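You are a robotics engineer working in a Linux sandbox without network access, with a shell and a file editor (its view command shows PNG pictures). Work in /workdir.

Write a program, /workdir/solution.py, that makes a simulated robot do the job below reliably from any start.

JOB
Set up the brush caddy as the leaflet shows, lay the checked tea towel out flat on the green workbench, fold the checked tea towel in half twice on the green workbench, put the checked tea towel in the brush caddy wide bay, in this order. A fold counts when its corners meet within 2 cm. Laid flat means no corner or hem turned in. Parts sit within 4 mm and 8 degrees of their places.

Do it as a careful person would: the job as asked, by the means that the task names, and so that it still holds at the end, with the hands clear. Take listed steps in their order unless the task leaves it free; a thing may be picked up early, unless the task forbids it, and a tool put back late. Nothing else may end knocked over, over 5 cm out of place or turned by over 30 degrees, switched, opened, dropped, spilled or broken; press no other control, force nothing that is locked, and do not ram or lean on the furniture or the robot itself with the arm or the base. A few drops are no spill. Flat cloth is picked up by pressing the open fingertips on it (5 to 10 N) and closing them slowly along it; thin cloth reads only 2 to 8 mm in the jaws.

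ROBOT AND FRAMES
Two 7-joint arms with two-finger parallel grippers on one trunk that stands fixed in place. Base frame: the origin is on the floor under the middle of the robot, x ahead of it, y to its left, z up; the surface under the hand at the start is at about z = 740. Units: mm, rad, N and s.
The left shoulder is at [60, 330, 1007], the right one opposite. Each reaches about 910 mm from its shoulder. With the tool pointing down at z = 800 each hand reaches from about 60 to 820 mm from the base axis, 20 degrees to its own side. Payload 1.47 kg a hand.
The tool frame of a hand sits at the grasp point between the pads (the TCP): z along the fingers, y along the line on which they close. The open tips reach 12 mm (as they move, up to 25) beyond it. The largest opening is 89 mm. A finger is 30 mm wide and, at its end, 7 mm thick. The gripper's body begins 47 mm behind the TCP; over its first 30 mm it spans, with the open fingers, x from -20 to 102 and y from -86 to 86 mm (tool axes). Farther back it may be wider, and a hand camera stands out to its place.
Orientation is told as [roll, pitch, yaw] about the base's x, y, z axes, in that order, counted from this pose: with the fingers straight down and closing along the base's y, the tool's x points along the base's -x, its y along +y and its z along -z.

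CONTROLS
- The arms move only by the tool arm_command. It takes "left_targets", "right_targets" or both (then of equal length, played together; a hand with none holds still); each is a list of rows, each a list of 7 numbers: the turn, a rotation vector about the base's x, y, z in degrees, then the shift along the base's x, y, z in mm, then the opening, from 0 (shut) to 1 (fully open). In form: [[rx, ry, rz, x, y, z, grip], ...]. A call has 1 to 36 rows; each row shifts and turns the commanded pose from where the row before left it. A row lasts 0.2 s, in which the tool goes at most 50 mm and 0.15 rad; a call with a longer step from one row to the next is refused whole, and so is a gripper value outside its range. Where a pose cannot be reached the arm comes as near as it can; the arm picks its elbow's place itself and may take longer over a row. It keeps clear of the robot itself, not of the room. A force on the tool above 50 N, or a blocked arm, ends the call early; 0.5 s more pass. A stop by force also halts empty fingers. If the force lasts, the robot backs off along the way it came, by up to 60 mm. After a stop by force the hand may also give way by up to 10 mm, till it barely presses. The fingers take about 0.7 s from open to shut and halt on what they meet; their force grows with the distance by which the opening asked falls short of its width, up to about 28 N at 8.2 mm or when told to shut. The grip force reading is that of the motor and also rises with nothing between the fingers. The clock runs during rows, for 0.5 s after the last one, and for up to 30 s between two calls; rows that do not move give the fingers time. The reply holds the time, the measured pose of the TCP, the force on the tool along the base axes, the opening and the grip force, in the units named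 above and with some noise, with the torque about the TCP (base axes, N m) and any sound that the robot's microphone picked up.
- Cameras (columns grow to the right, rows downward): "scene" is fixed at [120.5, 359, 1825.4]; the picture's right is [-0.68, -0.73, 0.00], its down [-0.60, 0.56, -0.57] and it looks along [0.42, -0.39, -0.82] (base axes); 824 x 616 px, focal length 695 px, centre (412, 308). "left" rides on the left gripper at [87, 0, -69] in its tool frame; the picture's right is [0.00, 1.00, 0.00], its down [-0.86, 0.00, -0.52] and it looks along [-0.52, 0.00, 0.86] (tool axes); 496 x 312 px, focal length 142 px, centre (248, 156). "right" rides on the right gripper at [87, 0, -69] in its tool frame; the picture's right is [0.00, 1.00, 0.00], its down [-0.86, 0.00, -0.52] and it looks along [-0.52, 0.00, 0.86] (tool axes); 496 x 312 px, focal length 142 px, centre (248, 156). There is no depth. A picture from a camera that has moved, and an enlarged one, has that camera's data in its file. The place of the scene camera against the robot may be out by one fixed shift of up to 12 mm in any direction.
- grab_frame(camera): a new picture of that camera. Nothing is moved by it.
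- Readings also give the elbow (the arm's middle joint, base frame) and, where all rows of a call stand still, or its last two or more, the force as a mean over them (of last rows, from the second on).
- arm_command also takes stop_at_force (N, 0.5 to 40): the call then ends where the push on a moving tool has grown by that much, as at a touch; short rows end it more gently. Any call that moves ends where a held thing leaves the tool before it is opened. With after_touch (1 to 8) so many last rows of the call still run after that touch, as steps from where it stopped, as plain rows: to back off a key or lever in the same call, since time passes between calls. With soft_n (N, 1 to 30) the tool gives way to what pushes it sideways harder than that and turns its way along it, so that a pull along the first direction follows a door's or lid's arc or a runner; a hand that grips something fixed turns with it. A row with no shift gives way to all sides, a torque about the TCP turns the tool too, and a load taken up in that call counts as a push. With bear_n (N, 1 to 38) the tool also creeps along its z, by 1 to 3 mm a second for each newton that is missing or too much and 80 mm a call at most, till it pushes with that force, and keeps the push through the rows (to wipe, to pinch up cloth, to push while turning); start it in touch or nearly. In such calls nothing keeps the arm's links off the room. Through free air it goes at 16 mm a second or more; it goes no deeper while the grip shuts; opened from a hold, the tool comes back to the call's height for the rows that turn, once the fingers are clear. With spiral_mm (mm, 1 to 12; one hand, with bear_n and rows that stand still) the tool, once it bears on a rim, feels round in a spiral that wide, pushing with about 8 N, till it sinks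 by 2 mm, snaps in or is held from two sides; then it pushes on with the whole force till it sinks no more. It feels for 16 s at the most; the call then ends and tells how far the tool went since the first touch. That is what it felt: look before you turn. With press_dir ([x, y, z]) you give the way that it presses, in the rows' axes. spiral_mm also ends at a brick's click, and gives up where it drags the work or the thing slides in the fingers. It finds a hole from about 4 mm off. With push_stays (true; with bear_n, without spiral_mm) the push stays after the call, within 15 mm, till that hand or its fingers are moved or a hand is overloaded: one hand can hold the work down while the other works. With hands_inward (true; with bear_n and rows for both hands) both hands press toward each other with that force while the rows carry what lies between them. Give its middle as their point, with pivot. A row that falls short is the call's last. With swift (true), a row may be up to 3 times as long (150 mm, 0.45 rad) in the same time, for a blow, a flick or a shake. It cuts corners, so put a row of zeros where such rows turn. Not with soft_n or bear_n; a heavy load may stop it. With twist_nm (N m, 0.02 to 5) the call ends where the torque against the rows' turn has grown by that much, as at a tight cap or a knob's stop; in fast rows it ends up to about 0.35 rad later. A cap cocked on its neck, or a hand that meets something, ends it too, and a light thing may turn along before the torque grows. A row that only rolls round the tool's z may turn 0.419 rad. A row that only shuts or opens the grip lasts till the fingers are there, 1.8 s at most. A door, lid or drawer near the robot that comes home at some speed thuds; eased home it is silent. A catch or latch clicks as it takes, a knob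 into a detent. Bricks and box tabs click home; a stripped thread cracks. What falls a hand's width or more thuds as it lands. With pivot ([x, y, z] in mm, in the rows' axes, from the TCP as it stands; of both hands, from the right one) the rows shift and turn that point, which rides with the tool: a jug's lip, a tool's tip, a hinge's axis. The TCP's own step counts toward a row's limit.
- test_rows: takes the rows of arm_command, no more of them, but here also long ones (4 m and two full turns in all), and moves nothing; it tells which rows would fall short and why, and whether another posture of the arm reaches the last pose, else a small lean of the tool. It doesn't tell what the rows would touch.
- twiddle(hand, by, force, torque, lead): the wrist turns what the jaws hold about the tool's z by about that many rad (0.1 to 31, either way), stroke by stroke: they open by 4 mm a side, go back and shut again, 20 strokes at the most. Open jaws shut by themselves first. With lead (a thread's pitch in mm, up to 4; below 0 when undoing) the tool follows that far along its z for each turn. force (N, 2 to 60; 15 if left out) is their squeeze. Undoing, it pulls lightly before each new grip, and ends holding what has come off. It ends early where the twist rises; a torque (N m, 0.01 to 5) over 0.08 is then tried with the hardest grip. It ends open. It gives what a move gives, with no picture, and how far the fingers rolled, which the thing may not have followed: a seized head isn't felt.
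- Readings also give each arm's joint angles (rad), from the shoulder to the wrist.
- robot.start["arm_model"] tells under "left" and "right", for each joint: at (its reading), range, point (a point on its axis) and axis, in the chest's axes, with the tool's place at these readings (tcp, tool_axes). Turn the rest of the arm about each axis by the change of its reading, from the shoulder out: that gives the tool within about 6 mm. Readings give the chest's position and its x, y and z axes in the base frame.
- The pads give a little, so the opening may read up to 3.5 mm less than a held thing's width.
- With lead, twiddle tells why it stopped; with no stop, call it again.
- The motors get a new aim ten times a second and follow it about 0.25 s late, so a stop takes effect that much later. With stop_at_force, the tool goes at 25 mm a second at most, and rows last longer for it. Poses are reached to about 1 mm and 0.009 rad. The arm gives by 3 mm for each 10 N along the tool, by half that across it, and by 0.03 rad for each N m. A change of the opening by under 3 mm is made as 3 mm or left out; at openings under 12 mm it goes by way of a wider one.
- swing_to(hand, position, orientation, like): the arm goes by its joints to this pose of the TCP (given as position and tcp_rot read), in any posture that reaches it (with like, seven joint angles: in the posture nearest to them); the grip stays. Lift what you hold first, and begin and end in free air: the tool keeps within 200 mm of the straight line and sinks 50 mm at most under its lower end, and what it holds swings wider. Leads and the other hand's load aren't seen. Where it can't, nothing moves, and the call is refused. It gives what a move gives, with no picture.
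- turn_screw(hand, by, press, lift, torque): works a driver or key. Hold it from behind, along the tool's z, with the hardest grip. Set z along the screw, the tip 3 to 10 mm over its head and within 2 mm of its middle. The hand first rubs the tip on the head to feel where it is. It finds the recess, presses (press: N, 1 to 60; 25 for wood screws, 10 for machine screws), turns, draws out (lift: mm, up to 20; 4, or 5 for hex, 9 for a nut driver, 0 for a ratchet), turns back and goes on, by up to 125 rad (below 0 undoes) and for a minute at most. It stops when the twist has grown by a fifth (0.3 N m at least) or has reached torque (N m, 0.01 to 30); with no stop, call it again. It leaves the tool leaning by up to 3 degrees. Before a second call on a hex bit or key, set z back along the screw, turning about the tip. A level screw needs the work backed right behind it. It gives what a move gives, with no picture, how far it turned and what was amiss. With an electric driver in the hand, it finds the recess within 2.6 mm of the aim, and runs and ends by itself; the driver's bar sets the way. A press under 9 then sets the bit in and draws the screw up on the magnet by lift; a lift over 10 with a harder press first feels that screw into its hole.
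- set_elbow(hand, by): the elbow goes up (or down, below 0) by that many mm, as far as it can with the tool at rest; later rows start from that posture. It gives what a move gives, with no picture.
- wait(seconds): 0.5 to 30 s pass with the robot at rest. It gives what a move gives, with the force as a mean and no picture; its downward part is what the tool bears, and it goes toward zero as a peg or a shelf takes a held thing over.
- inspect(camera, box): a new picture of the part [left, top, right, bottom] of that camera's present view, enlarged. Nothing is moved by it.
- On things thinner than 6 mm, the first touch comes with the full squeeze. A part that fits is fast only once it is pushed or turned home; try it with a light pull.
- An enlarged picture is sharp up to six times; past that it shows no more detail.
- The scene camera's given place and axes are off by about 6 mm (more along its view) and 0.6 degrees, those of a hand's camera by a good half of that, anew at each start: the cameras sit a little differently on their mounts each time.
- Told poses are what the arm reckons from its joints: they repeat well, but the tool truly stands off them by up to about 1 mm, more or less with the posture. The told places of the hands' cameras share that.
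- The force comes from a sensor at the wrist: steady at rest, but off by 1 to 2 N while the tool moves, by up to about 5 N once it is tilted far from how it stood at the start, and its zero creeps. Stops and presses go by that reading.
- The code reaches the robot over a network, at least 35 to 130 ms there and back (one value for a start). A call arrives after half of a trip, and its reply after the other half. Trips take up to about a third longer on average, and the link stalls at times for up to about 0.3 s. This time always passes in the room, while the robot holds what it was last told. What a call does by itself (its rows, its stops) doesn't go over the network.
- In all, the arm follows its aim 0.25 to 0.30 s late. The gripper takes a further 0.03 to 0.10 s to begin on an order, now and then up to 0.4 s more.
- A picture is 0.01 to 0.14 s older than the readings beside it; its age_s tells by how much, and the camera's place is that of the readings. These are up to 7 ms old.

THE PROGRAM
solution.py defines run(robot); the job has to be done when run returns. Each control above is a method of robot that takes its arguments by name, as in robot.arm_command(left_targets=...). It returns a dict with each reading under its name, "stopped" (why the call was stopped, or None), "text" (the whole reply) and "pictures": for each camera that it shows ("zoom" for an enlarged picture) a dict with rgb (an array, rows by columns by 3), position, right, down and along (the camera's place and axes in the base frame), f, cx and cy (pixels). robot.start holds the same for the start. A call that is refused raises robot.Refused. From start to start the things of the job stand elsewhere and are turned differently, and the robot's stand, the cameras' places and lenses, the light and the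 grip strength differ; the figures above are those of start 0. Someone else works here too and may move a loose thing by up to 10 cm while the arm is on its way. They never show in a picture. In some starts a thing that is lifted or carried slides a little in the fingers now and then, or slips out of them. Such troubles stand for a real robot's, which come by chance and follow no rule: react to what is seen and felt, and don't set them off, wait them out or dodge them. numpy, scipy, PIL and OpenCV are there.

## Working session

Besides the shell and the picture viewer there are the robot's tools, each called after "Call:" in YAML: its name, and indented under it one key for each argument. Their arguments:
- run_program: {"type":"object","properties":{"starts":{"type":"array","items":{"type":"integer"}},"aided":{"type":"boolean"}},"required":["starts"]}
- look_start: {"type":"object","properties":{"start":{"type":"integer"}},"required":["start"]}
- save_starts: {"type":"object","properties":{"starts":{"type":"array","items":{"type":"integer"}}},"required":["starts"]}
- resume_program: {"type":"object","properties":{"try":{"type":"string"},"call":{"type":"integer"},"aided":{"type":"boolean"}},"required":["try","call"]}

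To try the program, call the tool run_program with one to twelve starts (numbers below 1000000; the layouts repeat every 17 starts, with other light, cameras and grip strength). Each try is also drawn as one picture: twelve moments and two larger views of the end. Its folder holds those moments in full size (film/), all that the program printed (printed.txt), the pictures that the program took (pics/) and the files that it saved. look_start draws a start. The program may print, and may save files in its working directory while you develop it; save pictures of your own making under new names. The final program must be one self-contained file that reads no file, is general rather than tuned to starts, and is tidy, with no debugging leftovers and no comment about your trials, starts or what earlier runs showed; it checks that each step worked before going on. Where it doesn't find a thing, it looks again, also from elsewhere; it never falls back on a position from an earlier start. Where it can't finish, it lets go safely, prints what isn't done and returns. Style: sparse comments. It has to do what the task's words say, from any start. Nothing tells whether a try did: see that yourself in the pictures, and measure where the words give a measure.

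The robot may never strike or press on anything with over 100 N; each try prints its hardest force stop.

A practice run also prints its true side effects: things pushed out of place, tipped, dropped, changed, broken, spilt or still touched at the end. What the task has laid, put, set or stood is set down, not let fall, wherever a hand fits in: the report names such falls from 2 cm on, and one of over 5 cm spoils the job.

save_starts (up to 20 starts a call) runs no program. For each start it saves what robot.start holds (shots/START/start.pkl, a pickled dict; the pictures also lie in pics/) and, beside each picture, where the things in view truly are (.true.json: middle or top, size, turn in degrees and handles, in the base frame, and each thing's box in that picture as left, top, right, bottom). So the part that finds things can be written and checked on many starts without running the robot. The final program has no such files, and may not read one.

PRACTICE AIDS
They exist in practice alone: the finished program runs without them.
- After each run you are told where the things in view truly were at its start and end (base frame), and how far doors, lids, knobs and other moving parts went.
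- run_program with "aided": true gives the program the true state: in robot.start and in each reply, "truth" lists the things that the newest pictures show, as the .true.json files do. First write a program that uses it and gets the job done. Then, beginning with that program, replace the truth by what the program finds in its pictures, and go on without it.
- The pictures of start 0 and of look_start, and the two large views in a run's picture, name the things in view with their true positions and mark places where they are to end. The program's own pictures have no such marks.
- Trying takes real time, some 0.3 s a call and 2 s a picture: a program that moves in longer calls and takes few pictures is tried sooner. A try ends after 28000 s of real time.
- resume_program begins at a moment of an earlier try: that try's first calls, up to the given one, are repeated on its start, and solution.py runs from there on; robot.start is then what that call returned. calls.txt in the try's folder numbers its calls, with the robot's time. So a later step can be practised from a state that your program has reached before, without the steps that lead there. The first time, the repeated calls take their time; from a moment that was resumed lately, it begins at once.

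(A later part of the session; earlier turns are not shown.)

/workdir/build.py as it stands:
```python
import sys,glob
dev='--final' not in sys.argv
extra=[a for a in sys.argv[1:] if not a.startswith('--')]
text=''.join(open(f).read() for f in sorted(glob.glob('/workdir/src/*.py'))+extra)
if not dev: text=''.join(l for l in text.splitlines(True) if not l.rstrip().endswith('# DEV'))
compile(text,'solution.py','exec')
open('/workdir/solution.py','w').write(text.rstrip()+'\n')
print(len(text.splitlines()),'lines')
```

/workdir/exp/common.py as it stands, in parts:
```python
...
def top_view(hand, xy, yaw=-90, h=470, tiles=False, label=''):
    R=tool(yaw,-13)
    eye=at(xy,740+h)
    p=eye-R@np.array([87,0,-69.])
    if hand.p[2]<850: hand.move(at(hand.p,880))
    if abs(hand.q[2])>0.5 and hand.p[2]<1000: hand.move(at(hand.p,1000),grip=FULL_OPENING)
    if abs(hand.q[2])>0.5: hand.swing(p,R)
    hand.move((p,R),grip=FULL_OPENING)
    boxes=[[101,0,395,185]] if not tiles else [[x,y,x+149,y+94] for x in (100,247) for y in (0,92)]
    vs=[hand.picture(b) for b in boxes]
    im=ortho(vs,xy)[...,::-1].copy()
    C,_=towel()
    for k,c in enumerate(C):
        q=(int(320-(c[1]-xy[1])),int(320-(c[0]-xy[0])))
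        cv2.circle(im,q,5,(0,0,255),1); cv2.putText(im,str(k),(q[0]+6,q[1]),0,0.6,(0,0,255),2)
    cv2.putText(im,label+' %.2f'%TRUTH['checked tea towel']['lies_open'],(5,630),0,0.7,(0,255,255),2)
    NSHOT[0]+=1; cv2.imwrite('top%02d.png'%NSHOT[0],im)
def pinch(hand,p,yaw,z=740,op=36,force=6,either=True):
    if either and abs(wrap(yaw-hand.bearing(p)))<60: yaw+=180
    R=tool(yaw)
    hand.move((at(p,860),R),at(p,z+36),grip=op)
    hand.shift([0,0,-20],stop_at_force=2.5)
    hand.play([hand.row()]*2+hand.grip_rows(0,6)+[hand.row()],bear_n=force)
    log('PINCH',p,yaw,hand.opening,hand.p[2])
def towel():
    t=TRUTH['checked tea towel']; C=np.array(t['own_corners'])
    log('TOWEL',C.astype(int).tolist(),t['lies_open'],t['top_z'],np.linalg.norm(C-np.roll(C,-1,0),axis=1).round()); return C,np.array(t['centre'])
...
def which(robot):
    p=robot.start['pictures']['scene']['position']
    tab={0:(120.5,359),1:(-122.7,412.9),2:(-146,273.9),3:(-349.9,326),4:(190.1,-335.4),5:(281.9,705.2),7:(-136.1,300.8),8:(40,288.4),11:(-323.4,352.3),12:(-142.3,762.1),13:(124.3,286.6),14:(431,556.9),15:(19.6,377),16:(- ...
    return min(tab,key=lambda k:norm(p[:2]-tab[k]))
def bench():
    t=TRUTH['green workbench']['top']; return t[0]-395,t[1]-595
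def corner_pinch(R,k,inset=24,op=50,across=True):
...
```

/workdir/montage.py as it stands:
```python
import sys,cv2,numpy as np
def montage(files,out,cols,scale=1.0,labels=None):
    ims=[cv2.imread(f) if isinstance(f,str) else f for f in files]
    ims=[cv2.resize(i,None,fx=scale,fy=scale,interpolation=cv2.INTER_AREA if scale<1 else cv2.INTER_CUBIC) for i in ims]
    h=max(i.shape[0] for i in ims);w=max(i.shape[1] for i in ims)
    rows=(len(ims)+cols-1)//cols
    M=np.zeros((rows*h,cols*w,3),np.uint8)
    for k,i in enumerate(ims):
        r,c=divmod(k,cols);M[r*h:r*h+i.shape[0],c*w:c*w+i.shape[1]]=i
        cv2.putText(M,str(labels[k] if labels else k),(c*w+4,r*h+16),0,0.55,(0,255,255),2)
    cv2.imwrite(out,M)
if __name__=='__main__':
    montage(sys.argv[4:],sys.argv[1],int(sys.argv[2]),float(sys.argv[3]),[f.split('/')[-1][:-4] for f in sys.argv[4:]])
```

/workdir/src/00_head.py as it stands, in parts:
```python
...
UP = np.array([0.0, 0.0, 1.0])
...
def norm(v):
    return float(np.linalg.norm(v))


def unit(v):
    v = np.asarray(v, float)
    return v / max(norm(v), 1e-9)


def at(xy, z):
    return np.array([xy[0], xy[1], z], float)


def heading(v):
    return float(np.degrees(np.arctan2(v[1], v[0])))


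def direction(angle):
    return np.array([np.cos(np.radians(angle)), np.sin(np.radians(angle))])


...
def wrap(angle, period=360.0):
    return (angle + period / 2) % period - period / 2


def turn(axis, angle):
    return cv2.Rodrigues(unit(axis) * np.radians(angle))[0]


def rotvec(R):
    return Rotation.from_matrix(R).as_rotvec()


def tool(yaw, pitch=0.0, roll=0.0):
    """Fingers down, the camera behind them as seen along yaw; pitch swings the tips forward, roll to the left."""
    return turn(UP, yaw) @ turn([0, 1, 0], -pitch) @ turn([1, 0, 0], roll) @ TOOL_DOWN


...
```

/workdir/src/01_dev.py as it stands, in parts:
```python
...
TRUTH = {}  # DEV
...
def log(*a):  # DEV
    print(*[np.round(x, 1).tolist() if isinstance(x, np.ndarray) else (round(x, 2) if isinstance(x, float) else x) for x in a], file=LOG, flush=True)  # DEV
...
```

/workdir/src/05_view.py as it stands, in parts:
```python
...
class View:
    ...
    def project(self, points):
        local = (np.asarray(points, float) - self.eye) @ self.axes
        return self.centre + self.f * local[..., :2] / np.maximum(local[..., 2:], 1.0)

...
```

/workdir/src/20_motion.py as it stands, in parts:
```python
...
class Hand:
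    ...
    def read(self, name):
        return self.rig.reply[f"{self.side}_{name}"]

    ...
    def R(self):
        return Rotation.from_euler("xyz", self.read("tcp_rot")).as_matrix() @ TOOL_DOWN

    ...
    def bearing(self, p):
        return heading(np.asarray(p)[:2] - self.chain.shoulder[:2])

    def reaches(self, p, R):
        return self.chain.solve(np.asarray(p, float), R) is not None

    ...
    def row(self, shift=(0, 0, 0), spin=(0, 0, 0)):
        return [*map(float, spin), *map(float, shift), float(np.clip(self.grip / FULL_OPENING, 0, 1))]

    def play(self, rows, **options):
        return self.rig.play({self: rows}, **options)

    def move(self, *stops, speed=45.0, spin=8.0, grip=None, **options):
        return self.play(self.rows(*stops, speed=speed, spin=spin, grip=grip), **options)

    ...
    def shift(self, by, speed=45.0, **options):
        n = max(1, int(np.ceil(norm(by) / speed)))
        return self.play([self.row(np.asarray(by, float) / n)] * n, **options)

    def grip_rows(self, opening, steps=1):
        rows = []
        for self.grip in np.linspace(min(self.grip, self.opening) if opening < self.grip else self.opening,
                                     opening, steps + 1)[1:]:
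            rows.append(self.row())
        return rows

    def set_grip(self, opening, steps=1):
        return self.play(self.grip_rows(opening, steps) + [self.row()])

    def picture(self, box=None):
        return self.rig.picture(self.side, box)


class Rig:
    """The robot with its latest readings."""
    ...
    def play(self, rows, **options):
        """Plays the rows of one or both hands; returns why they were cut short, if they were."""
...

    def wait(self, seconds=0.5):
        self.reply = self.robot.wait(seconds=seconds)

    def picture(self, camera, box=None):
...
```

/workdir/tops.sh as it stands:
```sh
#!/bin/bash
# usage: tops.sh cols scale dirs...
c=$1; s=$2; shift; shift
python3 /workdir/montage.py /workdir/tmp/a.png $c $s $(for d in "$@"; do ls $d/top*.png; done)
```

View /workdir/tmp/a.png

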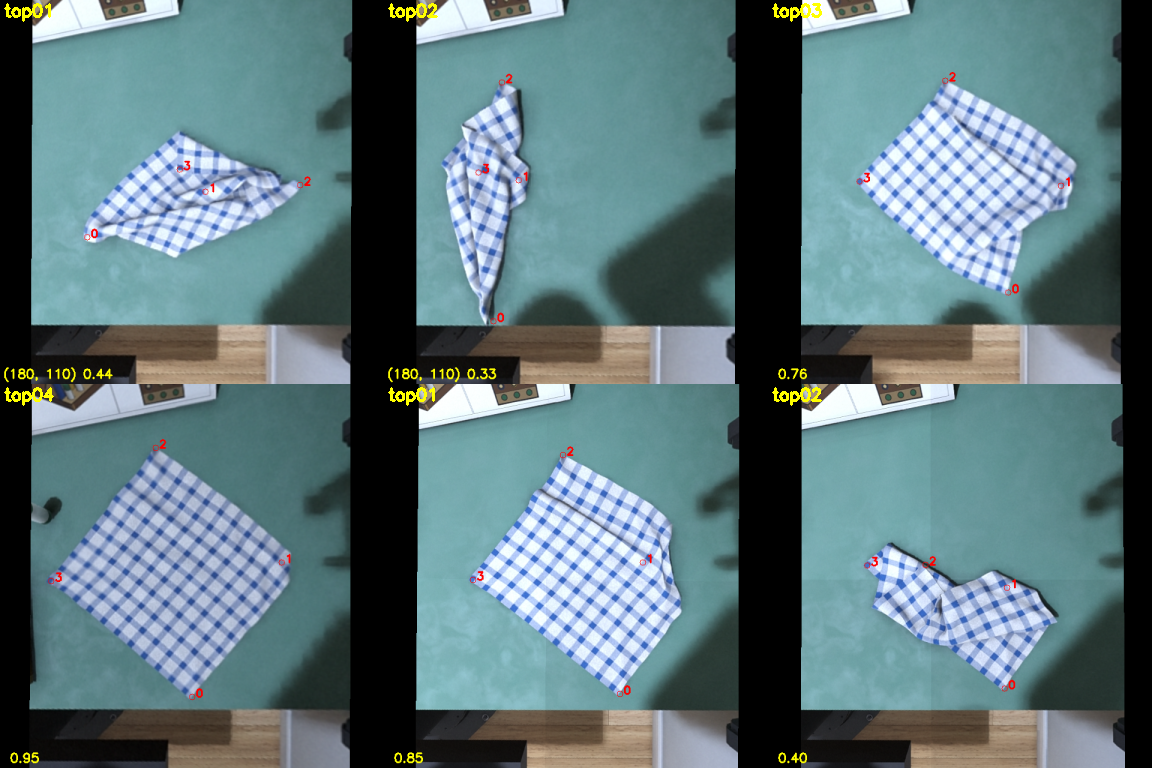

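```bash
cd /workdir; cat >> exp/common.py <<'E'
def put(hand,*pts,speed=25,op=30):
    hand.move(*pts,speed=speed); hand.set_grip(op); hand.shift([0,0,90])
def flatness():
    return TRUTH['checked tea towel']['lies_open']
E
cat > exp/t5.py <<'E'
def run(robot):
    rig=Rig(robot); R,L=rig.right,rig.left
    mid=np.array([470,-500.])
    rig.picture('scene')
    C,ctr=towel()
    d=unit(C[1,:2]-C[3,:2])
    p=C[3,:2]+d*345
    pinch(R,p,heading(d)+90,op=50,force=7)
    put(R,at(p+d*20,860),at(p-d*60,775))
    top_view(R,mid)
    C,ctr=towel()
    p,yaw,rel=corner_pinch(R,1)
    q=C[3,:2]+d*(424-24+50)
    put(R,at(p+d*10,790),at(q,790),at(q+d*5,772))
    top_view(R,mid)
    log(TRUTH['checked tea towel'])
E
python3 build.py exp/common.py exp/t5.py
```

```text
420 lines
```

Call:
resume_program:
  try: "008_start8"
  call: 44
  aided: true

```text
start 8: the program ran to its end; ended at 160 s after 17 calls; force stops 0; side effects: none; picture: runs/010_start8/film.png
truly, at the start (base frame, mm): brush caddy middle [382.0, -82.0, 760.0], turned -86.0 degrees; caddy handle middle [631.0, -110.0, 791.0], turned -90.0 degrees; red tube middle [543.0, 17.0, 783.0], turned -90.0 degrees; red stencil brush middle [597.0, -33.0, 811.0], turned -90.0 degrees; paste stick middle [589.0, -85.0, 787.0], turned 156.0 degrees; yellow tube middle [543.0, -33.0, 783.0], turned -90.0 degrees; yellow stencil brush middle [597.0, 67.0, 811.0], turned -90.0 degrees; paste stick middle [553.0, -138.0, 787.0], turned -90.0 degrees; blue tube middle [703.0, 74.0, 754.0], turned -96.0 degrees; blue stencil brush middle [597.0, 17.0, 811.0], turned -90.0 degrees; paste stick middle [567.0, -261.0, 781.0], turned 5.0 degrees; checked tea towel middle [468.0, -439.0, 761.0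], its own corners [[432.0, -319.0, 741.0], [421.0, -436.0, 741.0], [453.0, -550.0, 741.0], [480.0, -382.0, 742.0]], 20% lying open; green workbench top [648.0, -298.0, 740.0], turned -90.0 degrees; brush caddy wide bay top [379.0, -27.0, 748.0], turned -86.0 degrees; small yellow t-shirt middle [519.0, 437.0, 772.0], its own corners (two of the hem, then the upper outer ends) [[428.0, 407.0, 746.0], [515.0, 399.0, 742.0], [593.0, 366.0, 743.0], [487.0, 532.0, 741.0]], the middle of its top edge [608.0, 483.0, 747.0], 23% lying open; brush board middle [583.0, -58.0, 758.0], turned -90.0 degrees
truly, at the end (base frame, mm): brush caddy middle [382.0, -82.0, 760.0], turned -86.0 degrees; caddy handle middle [631.0, -110.0, 791.0], turned -90.0 degrees; red tube middle [543.0, 17.0, 783.0], turned -90.0 degrees; red stencil brush middle [597.0, -33.0, 811.0], turned -90.0 degrees; paste stick middle [589.0, -85.0, 787.0], turned 156.0 degrees; yellow tube middle [543.0, -33.0, 783.0], turned -90.0 degrees; yellow stencil brush middle [597.0, 67.0, 811.0], turned -90.0 degrees; paste stick middle [553.0, -138.0, 787.0], turned -90.0 degrees; blue tube middle [703.0, 74.0, 754.0], turned -96.0 degrees; blue stencil brush middle [597.0, 17.0, 811.0], turned -90.0 degrees; paste stick middle [567.0, -261.0, 781.0], turned 5.0 degrees; checked tea towel middle [491.0, -717.0, 746.0], its own corners [[297.0, -784.0, 742.0], [502.0, -823.0, 741.0], [663.0, -656.0, 742.0], [471.0, -527.0, 744.0]], 68% lying open; green workbench top [648.0, -298.0, 740.0], turned -90.0 degrees; brush caddy wide bay top [379.0, -27.0, 748.0], turned -86.0 degrees; small yellow t-shirt middle [519.0, 437.0, 772.0], its own corners (two of the hem, then the upper outer ends) [[428.0, 407.0, 746.0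], [515.0, 399.0, 742.0], [593.0, 366.0, 743.0], [487.0, 532.0, 741.0]], the middle of its top edge [608.0, 483.0, 747.0], 23% lying open
```

```bash
cd /workdir; d=$(ls -d runs/* | tail -1); echo $d; grep -v '^   \.' $d/log.txt; ./tops.sh 2 0.8 $d
```

```text
runs/010_start8
TOWEL [[267, -503, 741], [491, -652, 741], [682, -442, 741], [460, -268, 749]] 0.95 752.0 [269.0, 284.0, 282.0, 304.0]
PINCH [487.8, -611.9] 184.62 1.9 766.1
TOWEL [[281, -579, 742], [483, -592, 741], [684, -523, 741], [469, -332, 744]] 0.71 763.0 [202.0, 213.0, 288.0, 310.0]
TOWEL [[281, -579, 742], [483, -592, 741], [684, -523, 741], [469, -332, 744]] 0.71 763.0 [202.0, 213.0, 288.0, 310.0]
TOWEL [[281, -579, 742], [483, -592, 741], [684, -523, 741], [469, -332, 744]] 0.71 763.0 [202.0, 213.0, 288.0, 310.0]
PINCH [482.6, -568.0] 90.84 7.9 768.9
TOWEL [[297, -784, 742], [502, -823, 741], [663, -656, 742], [471, -527, 744]] 0.68 773.0 [209.0, 232.0, 231.0, 310.0]
{'name': 'checked tea towel', 'centre': [491.0, -717.0, 746.0], 'corners': [[297.0, -784.0, 742.0], [502.0, -823.0, 741.0], [663.0, -656.0, 742.0], [471.0, -527.0, 744.0]], 'top_z': 773.0, 'own_corners': [[297.0, -784.0, 742.0], [502.0, -823.0, 741.0], [663.0, -656.0, 742.0], [471.0, -527.0, 744.0]], 'lies_open': 0.68}
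```

View /workdir/tmp/a.png

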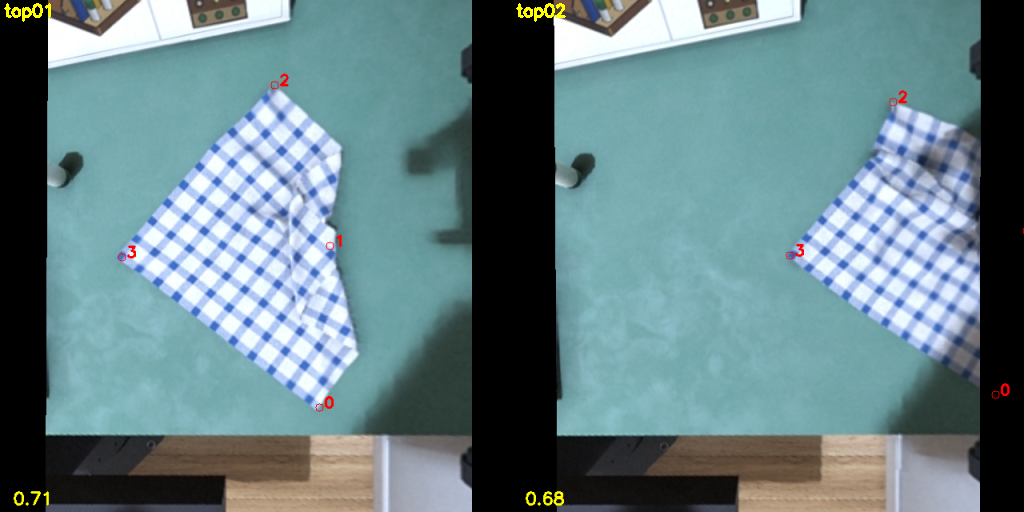

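```bash
cd /workdir; python3 - <<'E'
s=open('src/20_motion.py').read()
s=s.replace('''    def wait(self, seconds=0.5):''','''    def together(self, *stops, speed=40.0, **options):
        """Takes both hands through stops, each a pair of poses (left, right)."""
        hands = self.left, self.right
        rows, now = {h: [] for h in hands}, [(h.p, h.R) for h in hands]
        for stop in stops:
            steps = [(np.asarray(b[0], float) - a[0], np.degrees(rotvec(b[1] @ a[1].T))) for a, b in zip(now, stop)]
            n = int(np.ceil(max(max(norm(shift) / speed, norm(spin) / 8, 0.5) for shift, spin in steps)))
            for hand, (shift, spin) in zip(hands, steps):
                rows[hand] += [hand.row(shift / n, spin / n)] * n
            now = stop
        return self.play(rows, **options)

    def wait(self, seconds=0.5):''')
open('src/20_motion.py','w').write(s)
E
cat >> exp/common.py <<'E'
def pinch_R(hand,p,R,z=740,op=50,force=7,high=860):
    hand.move((at(p,high),R),at(p,z+40),grip=op)
    hand.shift([0,0,-26],stop_at_force=2.5)
    hand.play([hand.row()]*2+hand.grip_rows(0,6)+[hand.row()],bear_n=force,press_dir=[0,0,-1])
    log('PINCH',hand.side,p,hand.opening,hand.p)
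E
cat > exp/t6.py <<'E'
def run(robot):
    rig=Rig(robot); R,L=rig.right,rig.left
    mid=np.array([430,-470.])
    rig.picture('scene')
    C,ctr=towel()
    p0,yaw,rel=corner_pinch(R,0)
    p3=C[3,:2]+unit(ctr[:2]-C[3,:2])*24
    RL=tool(90,-15)
    L.move((np.array([400,-100,1000.]),RL),grip=50)
    pinch_R(L,p3,RL,high=950)
    w=norm(p3-p0)
    e=heading(p0-p3); dy=wrap(-90-e)
    RL2=tool(90+dy,-45); RR2=turn(UP,dy)@R.R
    log('w',w,dy)
    def pair(x,z,RL): return (np.array([x,-320,z]),RL),(np.array([x,-320-w,z]),RR2)
    rig.together(((at(p3,900),RL),(at(p0,900),R.R)),pair(450,1080,RL2))
    rig.picture('scene'); towel()
    rig.together(pair(570,1070,RL2))
    rig.picture('scene'); towel()
    RL3=tool(90+dy,-15)
    rig.together(pair(530,1030,RL2),pair(330,830,RL3),pair(275,775,RL3),speed=30)
    rig.picture('scene'); towel()
    rig.play({h:h.grip_rows(30)+[h.row()]+[h.row([0,0,45])]*3 for h in (L,R)})
    L.move(np.array([350,-100,1000.]),np.array([350,200,1050.]))
    top_view(R,mid)
E
python3 build.py exp/common.py exp/t6.py
cat > last.sh <<'E'
#!/bin/bash
cd /workdir; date; d=$(ls -d runs/* | tail -1); echo $d; grep -v '^   \.' $d/log.txt; grep -E 'reach|stopp|block' $d/log.txt | cut -c1-300; ./tops.sh ${1:-2} ${2:-0.8} $d
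E
chmod +x last.sh
```

```text
446 lines
```

Call:
resume_program:
  try: "008_start8"
  call: 44
  aided: true

```text
start 8: the program ran to its end; ended at 163 s after 19 calls; force stops 0; side effects: none; picture: runs/011_start8/film.png
truly, at the start (base frame, mm): brush caddy middle [382.0, -82.0, 760.0], turned -86.0 degrees; caddy handle middle [631.0, -110.0, 791.0], turned -90.0 degrees; red tube middle [543.0, 17.0, 783.0], turned -90.0 degrees; red stencil brush middle [597.0, -33.0, 811.0], turned -90.0 degrees; paste stick middle [589.0, -85.0, 787.0], turned 156.0 degrees; yellow tube middle [543.0, -33.0, 783.0], turned -90.0 degrees; yellow stencil brush middle [597.0, 67.0, 811.0], turned -90.0 degrees; paste stick middle [553.0, -138.0, 787.0], turned -90.0 degrees; blue tube middle [703.0, 74.0, 754.0], turned -96.0 degrees; blue stencil brush middle [597.0, 17.0, 811.0], turned -90.0 degrees; paste stick middle [567.0, -261.0, 781.0], turned 5.0 degrees; checked tea towel middle [468.0, -439.0, 761.0], its own corners [[432.0, -319.0, 741.0], [421.0, -436.0, 741.0], [453.0, -550.0, 741.0], [480.0, -382.0, 742.0]], 20% lying open; green workbench top [648.0, -298.0, 740.0], turned -90.0 degrees; brush caddy wide bay top [379.0, -27.0, 748.0], turned -86.0 degrees; small yellow t-shirt middle [519.0, 437.0, 772.0], its own corners (two of the hem, then the upper outer ends) [[428.0, 407.0, 746.0], [515.0, 399.0, 742.0], [593.0, 366.0, 743.0], [487.0, 532.0, 741.0]], the middle of its top edge [608.0, 483.0, 747.0], 23% lying open; brush board middle [583.0, -58.0, 758.0], turned -90.0 degrees
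truly, at the end (base frame, mm): brush caddy middle [382.0, -82.0, 760.0], turned -86.0 degrees; caddy handle middle [631.0, -110.0, 791.0], turned -90.0 degrees; red tube middle [543.0, 17.0, 783.0], turned -90.0 degrees; red stencil brush middle [597.0, -33.0, 811.0], turned -90.0 degrees; paste stick middle [589.0, -85.0, 787.0], turned 156.0 degrees; yellow tube middle [543.0, -33.0, 783.0], turned -90.0 degrees; yellow stencil brush middle [597.0, 67.0, 811.0], turned -90.0 degrees; paste stick middle [553.0, -138.0, 787.0], turned -90.0 degrees; blue tube middle [703.0, 74.0, 754.0], turned -96.0 degrees; blue stencil brush middle [597.0, 17.0, 811.0], turned -90.0 degrees; paste stick middle [567.0, -261.0, 781.0], turned 5.0 degrees; checked tea towel middle [398.0, -458.0, 743.0], its own corners [[255.0, -608.0, 747.0], [501.0, -589.0, 741.0], [535.0, -299.0, 741.0], [253.0, -310.0, 742.0]], 90% lying open; green workbench top [648.0, -298.0, 740.0], turned -90.0 degrees; brush caddy wide bay top [379.0, -27.0, 748.0], turned -86.0 degrees; small yellow t-shirt middle [519.0, 437.0, 772.0], its own corners (two of the hem, then the upper outer ends) [[428.0, 407.0, 746.0], [515.0, 399.0, 742.0], [593.0, 366.0, 743.0], [487.0, 532.0, 741.0]], the middle of its top edge [608.0, 483.0, 747.0], 23% lying open
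```

```bash
cd /workdir; ./last.sh; d=$(ls -d runs/* | tail -1); python3 montage.py tmp/a.png 2 0.7 $(ls $d/pics/*scene.png | tail -3) $d/top*.png
```

```text
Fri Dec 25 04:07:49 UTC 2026
runs/011_start8
TOWEL [[267, -503, 741], [491, -652, 741], [682, -442, 741], [460, -268, 749]] 0.95 752.0 [269.0, 284.0, 282.0, 304.0]
TOWEL [[267, -503, 741], [491, -652, 741], [682, -442, 741], [460, -268, 749]] 0.95 752.0 [269.0, 284.0, 282.0, 304.0]
PINCH [290.8, -500.2] 6.76 3.1 766.2
PINCH left [462.0, -291.9] 2.4 [460.3, -294.5, 767.6]
w 269.61 39.42
TOWEL [[432, -608, 1061], [466, -590, 844], [493, -321, 792], [446, -318, 1041]] 0.14 1064.0 [220.0, 275.0, 253.0, 291.0]
TOWEL [[553, -608, 1051], [570, -587, 837], [592, -316, 787], [564, -319, 1038]] 0.12 1057.0 [216.0, 276.0, 253.0, 290.0]
TOWEL [[258, -607, 756], [501, -589, 741], [535, -299, 741], [260, -308, 749]] 0.85 765.0 [244.0, 292.0, 275.0, 299.0]
TOWEL [[255, -608, 747], [501, -589, 741], [535, -299, 741], [253, -310, 742]] 0.9 759.0 [247.0, 292.0, 282.0, 298.0]
   . 125.6 rt10 r 1 [290.2, -499.0, 764.6] y7 F [0.5, 0.0, 1.1] g 49.9 0.5 {'stop_at_force': 2.5} stopped in row 1 (right hand): the force on the tool changed by as much as was asked; the commanded pose now lies on the row's line, as far along as the tool got
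   . 137.4 rt42 l 1 [462.1, -292.0, 765.7] y90 F [0.1, -0.2, 0.4] g 49.9 0.2 {'stop_at_force': 2.5} stopped in row 1 (left hand): the force on the tool changed by as much as was asked; the commanded pose now lies on the row's line, as far along as the tool got
```

View /workdir/tmp/a.png

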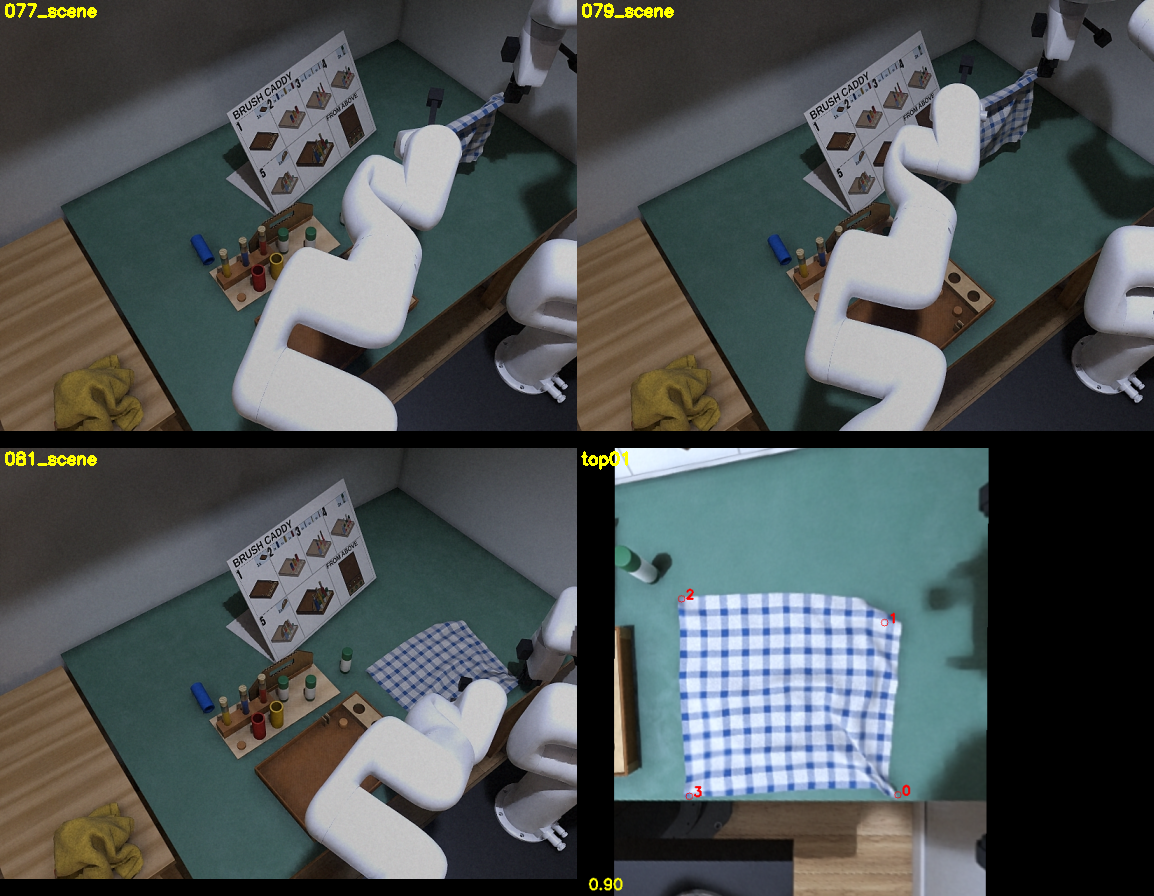

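```bash
cd /workdir; tail -22 runs/011_start8/calls.txt | cut -c1-150; cat > exp/t7.py <<'E'
def zoom_at(rig,cam,p,half):
    v=rig.picture(cam); u=v.project(p); a=v.height/v.width
    u=np.clip(u,[half,half*a],[v.width-half,v.height-half*a])
    return rig.picture(cam,[u[0]-half,u[1]-half*a,u[0]+half,u[1]+half*a])
def run(robot):
    rig=Rig(robot); R,L=rig.right,rig.left
    rig.picture('scene'); C,ctr=towel()
    zoom_at(rig,'scene',C[1],68)
    zoom_at(rig,'right',C[1],45)
    zoom_at(rig,'left',C[1],45)
    def shake(v,n):
        rig.play({h:([h.row(v),h.row(-np.array(v))]*n)+[h.row()]*4 for h in (L,R)},swift=True)
        rig.picture('scene'); C,ctr=towel(); zoom_at(rig,'right',C[1],45)
    shake([0,0,100],3)
    shake([-100,0,0],3)
    rig.play({h:[h.row([-120,0,0]),h.row([-60,0,0]),h.row([60,0,0]),h.row([120,0,0])]*2+[h.row()]*4 for h in (L,R)},swift=True)
    rig.picture('scene'); C,ctr=towel(); zoom_at(rig,'right',C[1],45)
E
python3 build.py exp/common.py exp/t7.py
```

```text
42 112.8 s arm_command
43 115.2 s arm_command
44 115.3 s inspect
45 115.3 s grab_frame
46 123.3 s arm_command
47 124.1 s arm_command
48 125.6 s arm_command
49 129.0 s arm_command
50 132.6 s arm_command
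51 135.8 s arm_command
52 137.4 s arm_command
53 141.0 s arm_command
54 144.9 s arm_command
55 145.0 s grab_frame
56 146.6 s arm_command
57 146.7 s grab_frame
58 150.3 s arm_command
59 150.3 s grab_frame
60 152.3 s arm_command
61 156.3 s arm_command
62 162.9 s arm_command
63 163.0 s inspect
438 lines
```

Call:
resume_program:
  try: "011_start8"
  call: 55
  aided: true

```text
start 8: the program ran to its end; ended at 154 s after 19 calls; force stops 0; side effects: tea towel is still touched; picture: runs/012_start8/film.png
truly, at the start (base frame, mm): brush caddy middle [382.0, -82.0, 760.0], turned -86.0 degrees; caddy handle middle [631.0, -110.0, 791.0], turned -90.0 degrees; red tube middle [543.0, 17.0, 783.0], turned -90.0 degrees; red stencil brush middle [597.0, -33.0, 811.0], turned -90.0 degrees; paste stick middle [589.0, -85.0, 787.0], turned 156.0 degrees; yellow tube middle [543.0, -33.0, 783.0], turned -90.0 degrees; yellow stencil brush middle [597.0, 67.0, 811.0], turned -90.0 degrees; paste stick middle [553.0, -138.0, 787.0], turned -90.0 degrees; blue tube middle [703.0, 74.0, 754.0], turned -96.0 degrees; blue stencil brush middle [597.0, 17.0, 811.0], turned -90.0 degrees; paste stick middle [567.0, -261.0, 781.0], turned 5.0 degrees; checked tea towel middle [468.0, -439.0, 761.0], its own corners [[432.0, -319.0, 741.0], [421.0, -436.0, 741.0], [453.0, -550.0, 741.0], [480.0, -382.0, 742.0]], 20% lying open; green workbench top [648.0, -298.0, 740.0], turned -90.0 degrees; brush caddy wide bay top [379.0, -27.0, 748.0], turned -86.0 degrees; small yellow t-shirt middle [519.0, 437.0, 772.0], its own corners (two of the hem, then the upper outer ends) [[428.0, 407.0, 746.0], [515.0, 399.0, 742.0], [593.0, 366.0, 743.0], [487.0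, 532.0, 741.0]], the middle of its top edge [608.0, 483.0, 747.0], 23% lying open; brush board middle [583.0, -58.0, 758.0], turned -90.0 degrees
truly, at the end (base frame, mm): brush caddy middle [382.0, -82.0, 760.0], turned -86.0 degrees; caddy handle middle [631.0, -110.0, 791.0], turned -90.0 degrees; red tube middle [543.0, 17.0, 783.0], turned -90.0 degrees; red stencil brush middle [597.0, -33.0, 811.0], turned -90.0 degrees; paste stick middle [589.0, -85.0, 787.0], turned 156.0 degrees; yellow tube middle [543.0, -33.0, 783.0], turned -90.0 degrees; yellow stencil brush middle [597.0, 67.0, 811.0], turned -90.0 degrees; paste stick middle [553.0, -138.0, 787.0], turned -90.0 degrees; blue tube middle [703.0, 74.0, 754.0], turned -96.0 degrees; blue stencil brush middle [597.0, 17.0, 811.0], turned -90.0 degrees; paste stick middle [567.0, -261.0, 781.0], turned 5.0 degrees; checked tea towel middle [480.0, -461.0, 935.0], its own corners [[433.0, -608.0, 1061.0], [509.0, -602.0, 822.0], [479.0, -310.0, 789.0], [449.0, -315.0, 1041.0]], 14% lying open; green workbench top [648.0, -298.0, 740.0], turned -90.0 degrees; brush caddy wide bay top [379.0, -27.0, 748.0], turned -86.0 degrees; caddy leaflet middle [815.0, -318.0, 873.0], turned -78.0 degrees
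```

```bash
cd /workdir; ./last.sh 2>/dev/null; d=$(ls -d runs/* | tail -1); python3 montage.py tmp/a.png 3 0.7 $(ls $d/pics/*zoom.png | tail -6)
```

```text
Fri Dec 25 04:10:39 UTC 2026
runs/012_start8
TOWEL [[432, -608, 1061], [458, -589, 845], [492, -322, 792], [446, -318, 1041]] 0.14 1064.0 [218.0, 274.0, 253.0, 291.0]
TOWEL [[433, -608, 1061], [507, -596, 823], [406, -330, 798], [448, -315, 1042]] 0.15 1063.0 [250.0, 286.0, 248.0, 294.0]
TOWEL [[433, -608, 1061], [458, -600, 821], [458, -311, 788], [449, -315, 1041]] 0.1 1063.0 [241.0, 291.0, 253.0, 294.0]
TOWEL [[433, -608, 1061], [435, -608, 824], [428, -312, 792], [449, -315, 1041]] 0.19 1064.0 [237.0, 298.0, 250.0, 294.0]
```

View /workdir/tmp/a.png

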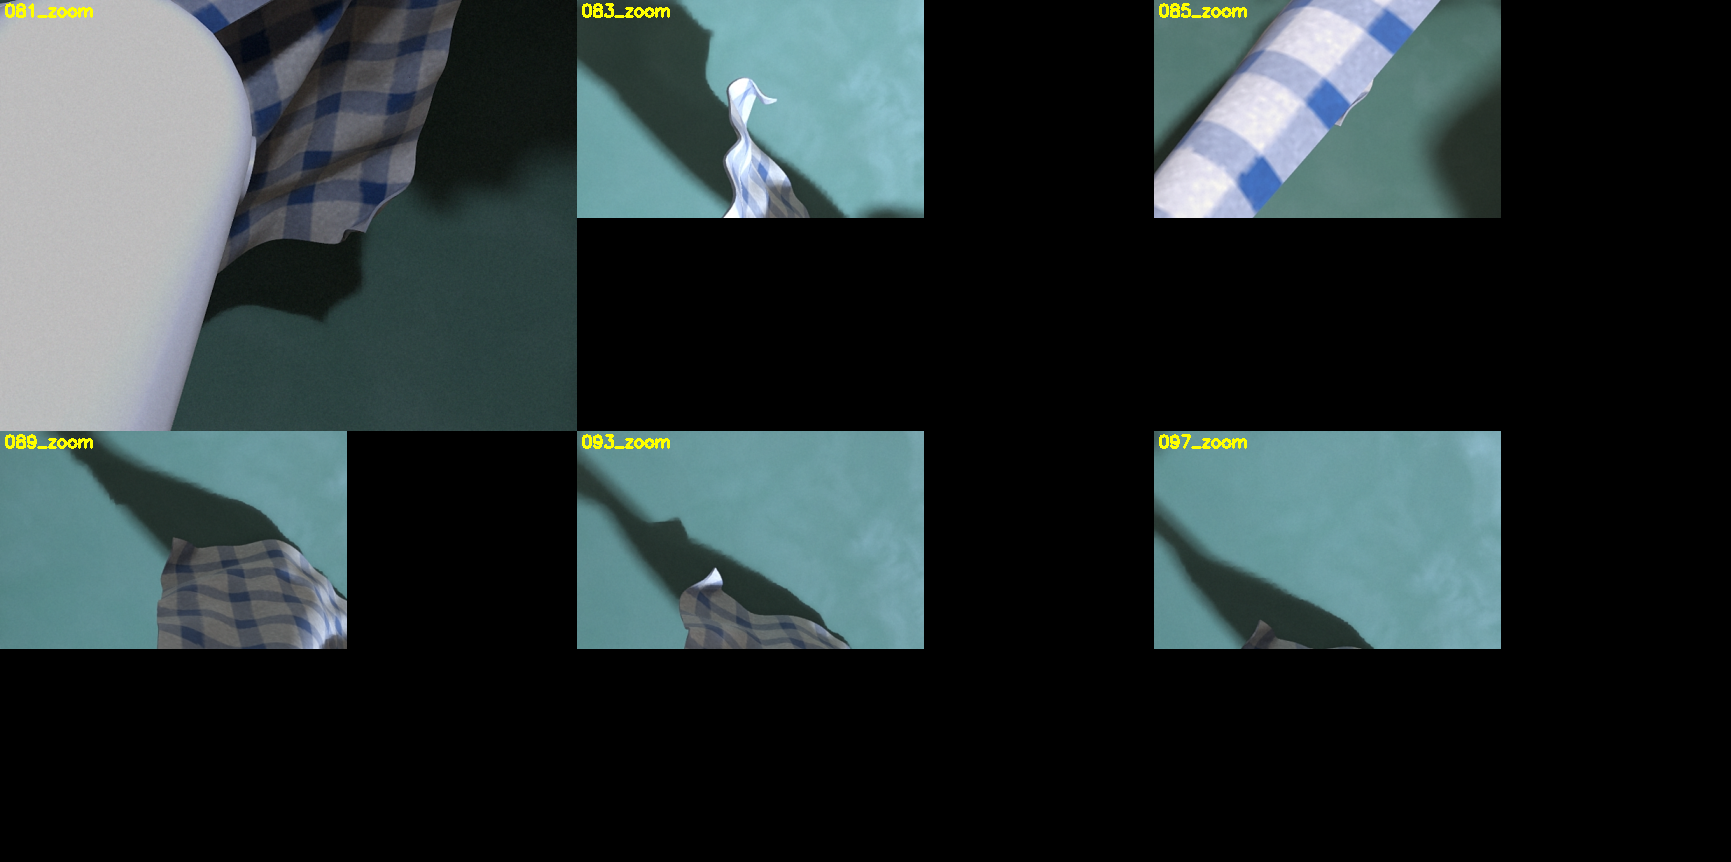

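```bash
cd /workdir; python3 - <<'E'
import json,glob,numpy as np
for n in range(17):
    T={}
    for f in glob.glob(f'shots/{n}/pics/*.true.json'):
        for t in json.load(open(f))['things']: T[t['name']]=t
    t=T['checked tea towel']; c=np.array(t['centre']); C=np.array(t['own_corners'])-[c[0],c[1],740]
    print(n,c,C.astype(int).tolist(),t['top_z'],t['lies_open'])
E
ls runs/005_start2 runs/005_start2/pics | head -50; python3 montage.py tmp/a.png 2 1.4 $(for d in runs/005_start*; do ls $d/pics/*zoom.png | head -1; done)
```

```text
0 [ 547. -355.  762.] [[-41, 113, 1], [-57, 9, 1], [-11, -105, 1], [13, 60, 8]] 803.0 0.2
1 [ 369. -456.  766.] [[-3, 110, 1], [-39, -2, 2], [1, -111, 1], [5, 69, 41]] 815.0 0.18
2 [ 397. -476.  761.] [[-22, 116, 1], [-41, -2, 1], [-11, -117, 1], [12, 71, 21]] 797.0 0.2
3 [ 395. -482.  762.] [[-26, 116, 1], [-44, 5, 1], [-6, -98, 1], [11, 73, 7]] 807.0 0.18
4 [ 530. -431.  764.] [[-10, 109, 1], [-41, -5, 1], [2, -103, 1], [-23, 62, 31]] 814.0 0.16
5 [ 465. -587.  763.] [[-42, 119, 1], [-50, 12, 1], [8, -103, 1], [-12, 52, 34]] 811.0 0.19
6 [ 468. -423.  764.] [[-41, 102, 1], [-51, -3, 1], [-11, -96, 1], [-10, 71, 26]] 809.0 0.18
7 [ 437. -359.  763.] [[29, 105, 0], [-29, -2, 1], [-1, -100, 1], [-57, -21, 13]] 811.0 0.16
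8 [ 468. -439.  761.] [[-36, 120, 1], [-47, 3, 1], [-15, -111, 1], [12, 57, 2]] 792.0 0.2
9 [ 446. -494.  761.] [[-19, 114, 1], [-47, 5, 1], [-20, -116, 1], [23, 52, 4]] 797.0 0.21
10 [ 475. -541.  763.] [[-41, 117, 1], [-52, -5, 1], [-21, -108, 3], [0, 46, 37]] 799.0 0.21
11 [ 485. -482.  761.] [[3, 109, 1], [-43, 26, 1], [-35, -97, 2], [2, 51, 34]] 795.0 0.2
12 [ 430. -387.  764.] [[-25, 112, 1], [-44, 4, 1], [-5, -100, 1], [-14, 56, 39]] 804.0 0.18
13 [ 566. -444.  762.] [[-7, 117, 1], [-42, 8, 1], [-16, -101, 1], [-14, 52, 34]] 804.0 0.18
14 [ 594. -505.  760.] [[-30, 110, 1], [-47, 0, 1], [-3, -98, 1], [-13, 65, 24]] 805.0 0.19
15 [ 427. -458.  767.] [[1, 118, 1], [-13, -7, 1], [43, -88, 1], [-73, 36, 3]] 820.0 0.19
16 [ 431. -452.  764.] [[-29, 114, 1], [-51, 6, 1], [-15, -98, 1], [-24, 45, 38]] 799.0 0.19
runs/005_start2:
calls.txt
film
film.png
log.txt
pics
printed.txt
solution.py
views.pkl

runs/005_start2/pics:
000_left.json
000_left.png
000_right.json
000_right.png
000_scene.json
000_scene.png
002_scene.json
002_scene.png
004_zoom.json
004_zoom.png
012_scene.json
012_scene.png
018_zoom.json
018_zoom.png
026_scene.json
026_scene.png
032_zoom.json
032_zoom.png
040_scene.json
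040_scene.png
046_zoom.json
046_zoom.png
054_scene.json
054_scene.png
060_zoom.json
060_zoom.png
```

View /workdir/tmp/a.png

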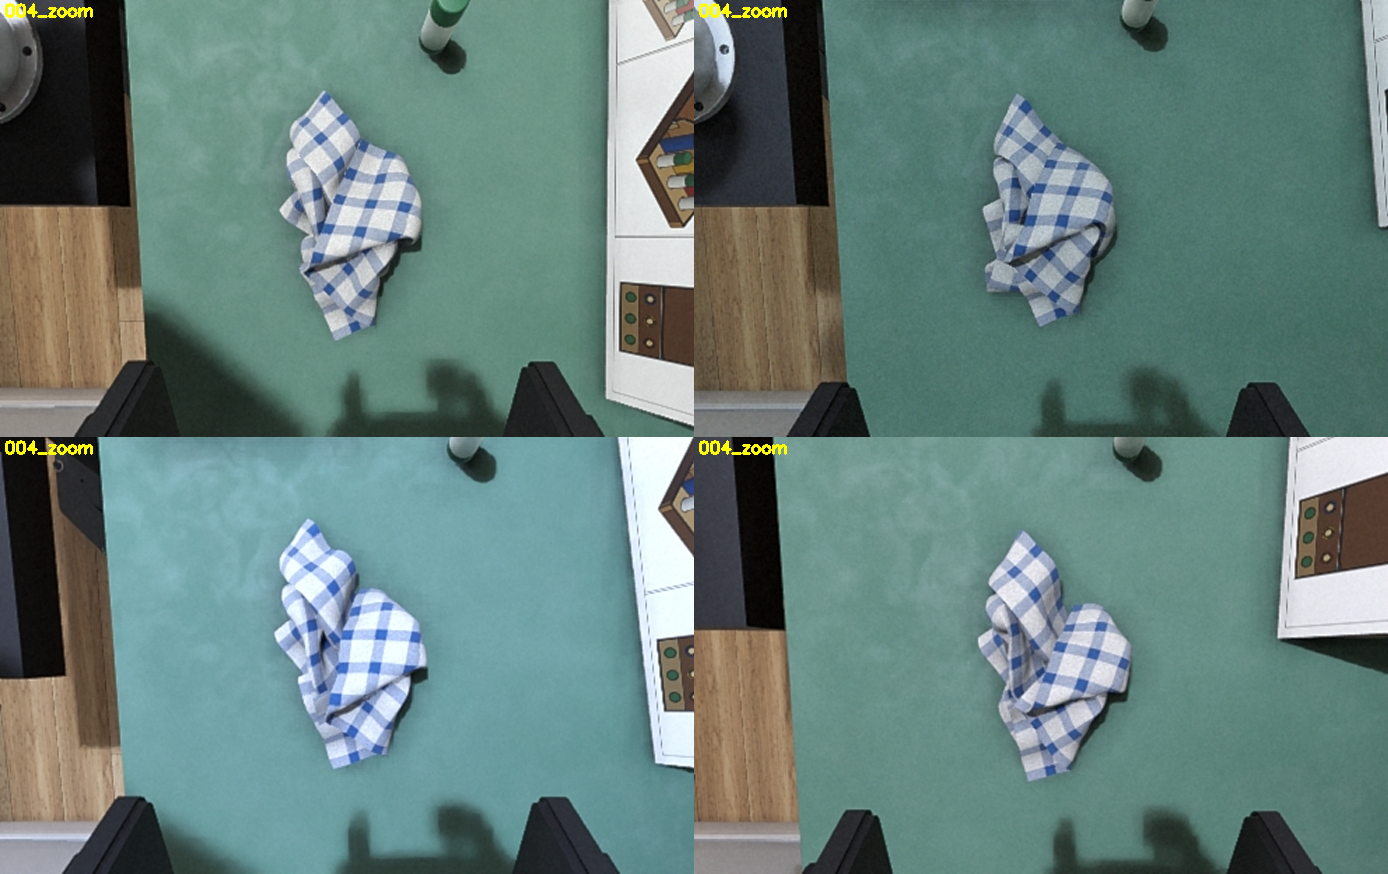

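```bash
cd /workdir; cat >> exp/common.py <<'E'
def site():
    x0,y0=bench(); c=TRUTH['brush caddy']
    return x0,y0,c['centre'][1]-160
def lean_for(hand,p,yaw,sign=-1,start=0):
    for t in range(start,70,3):
        R=tool(yaw,sign*t)
        if hand.reaches(p,R): return tool(yaw,sign*(t+3))
    log('UNREACHABLE',p); return R
def inward(k):
    C,ctr=towel(); return C[k,:2],unit(ctr[:2]-C[k,:2])
def right_yaw(R,p,yaw,final=None):
    x0,y0=bench()
    opts=[y for y in (yaw,yaw+180) if abs(wrap(y-R.bearing(p)))>25]
    return opts[0] if len(opts)==1 else max(opts,key=lambda y:min((p-100*direction(y))[1]-y0,60)+min(-300-(p-100*direction(y))[1],0)*0.3)
def park_left(L):
    L.move(at(L.p,max(L.p[2],980)),(np.array([330,100,1080.]),tool(110,-20)))
def shake(rig,v,n):
    rig.play({h:([h.row(v),h.row(-np.array(v))]*n)+[h.row()]*2 for h in (rig.left,rig.right)},swift=True)
E
cat > exp/t8.py <<'E'
def run(robot):
    rig=Rig(robot); R,L=rig.right,rig.left
    n=which(robot)
    along={0:0,1:0,2:0,5:0,3:1,8:1,12:1,14:1}[n]
    L.move((np.array([330,100,1080.]),tool(110,-20)))
    rig.picture('scene')
    x0,y0,yc=site()
    mid=np.array([x0+200,yc-220])
    top_view(R,mid)
    PL=np.array([x0+55,yc-60])
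    c,d=inward(1)
    p=c+d*14
    yaw=right_yaw(R,p,heading(d)); rel=wrap(yaw-heading(d))
    pinch(R,p,yaw,op=40,force=7,either=False)
    yaw2=-45+rel
    if abs(wrap(yaw2-R.bearing(PL)))<25: yaw2=R.bearing(PL)-25
    put(R,at(p-d*20,800),(at(PL,800),tool(yaw2)),at(PL+[-10,10],770))
    top_view(R,mid)
    c,d=inward(1); pl=c+d*20
    c,d=inward(2); pr=c+d*20
    yaw=right_yaw(R,pr,heading(d)+90*along); rel=wrap(yaw-heading(d))
    pinch(R,pr,yaw,op=44,force=7,either=False)
    yl=135 if not along else 60
    RL=lean_for(L,at(pl,766),yl)
    L.move((at(pl+[0,60],1000),RL),grip=44)
    pinch_R(L,pl,RL,op=44,high=900)
    yL=yc-60
    def left(x,z,yaw): p=np.array([x,yL,z]); return p,lean_for(L,p,yaw)
    ya=100 if not along else 90
    yb=(80 if not along else 0)+rel
    log('rel',rel,yaw,yb)
    if abs(wrap(yb-R.bearing([x0+100,yL-270])))<25: log('bad yaw'); yb+=180
    rig.together(((at(pl,950),RL),(at(pr,950),R.R)))
    R.move((R.p,tool(yb)))
    rig.together((left(x0+130,1100,ya),(np.array([x0+130,yL-200,1100]),R.R)))
    R.shift([0,-220,0],stop_at_force=3,speed=20)
    w=yL-R.p[1]; log('span',w)
    R.shift([0,12,0]); w-=12
    rig.picture('scene'); towel()
    shake(rig,[0,0,100],3)
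    rig.picture('scene'); towel()
    xs=min(x0+335,60+np.sqrt(860**2-(330-yL)**2))
    def pair(x,z,ya,yb): return left(x,z,ya),(np.array([x,yL-w,z]),tool(yb))
    rig.together(pair(xs,1080,ya,yb))
    rig.together(pair(xs-40,1030,ya,yb),pair(xs-240,830,ya+20,yb-20*(1-along)),pair(xs-300,772,ya+30,yb-35*(1-along)),speed=30)
    rig.play({h:h.grip_rows(30)+[h.row()]+[h.row([0,0,45])]*3 for h in (L,R)})
    park_left(L)
    top_view(R,mid,label=str((n,along)))
E
python3 build.py exp/common.py exp/t8.py
cat > lastn.sh <<'E'
#!/bin/bash
# usage: lastn.sh cols scale [grep pattern]
cd /workdir; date; n=$(ls runs | tail -1 | cut -c1-3); ds=$(ls -d runs/${n}_* | sort -V)
for d in $ds; do echo $d; grep -E "${3:-PINCH|span|UNREACH|bad}" $d/log.txt | grep -v '^   \.'| cut -c1-200; grep -E 'out of reach|block|itself' $d/log.txt | cut -c1-220; done; ./tops.sh $1 $2 $ds
E
chmod +x lastn.sh
```

```text
487 lines
```

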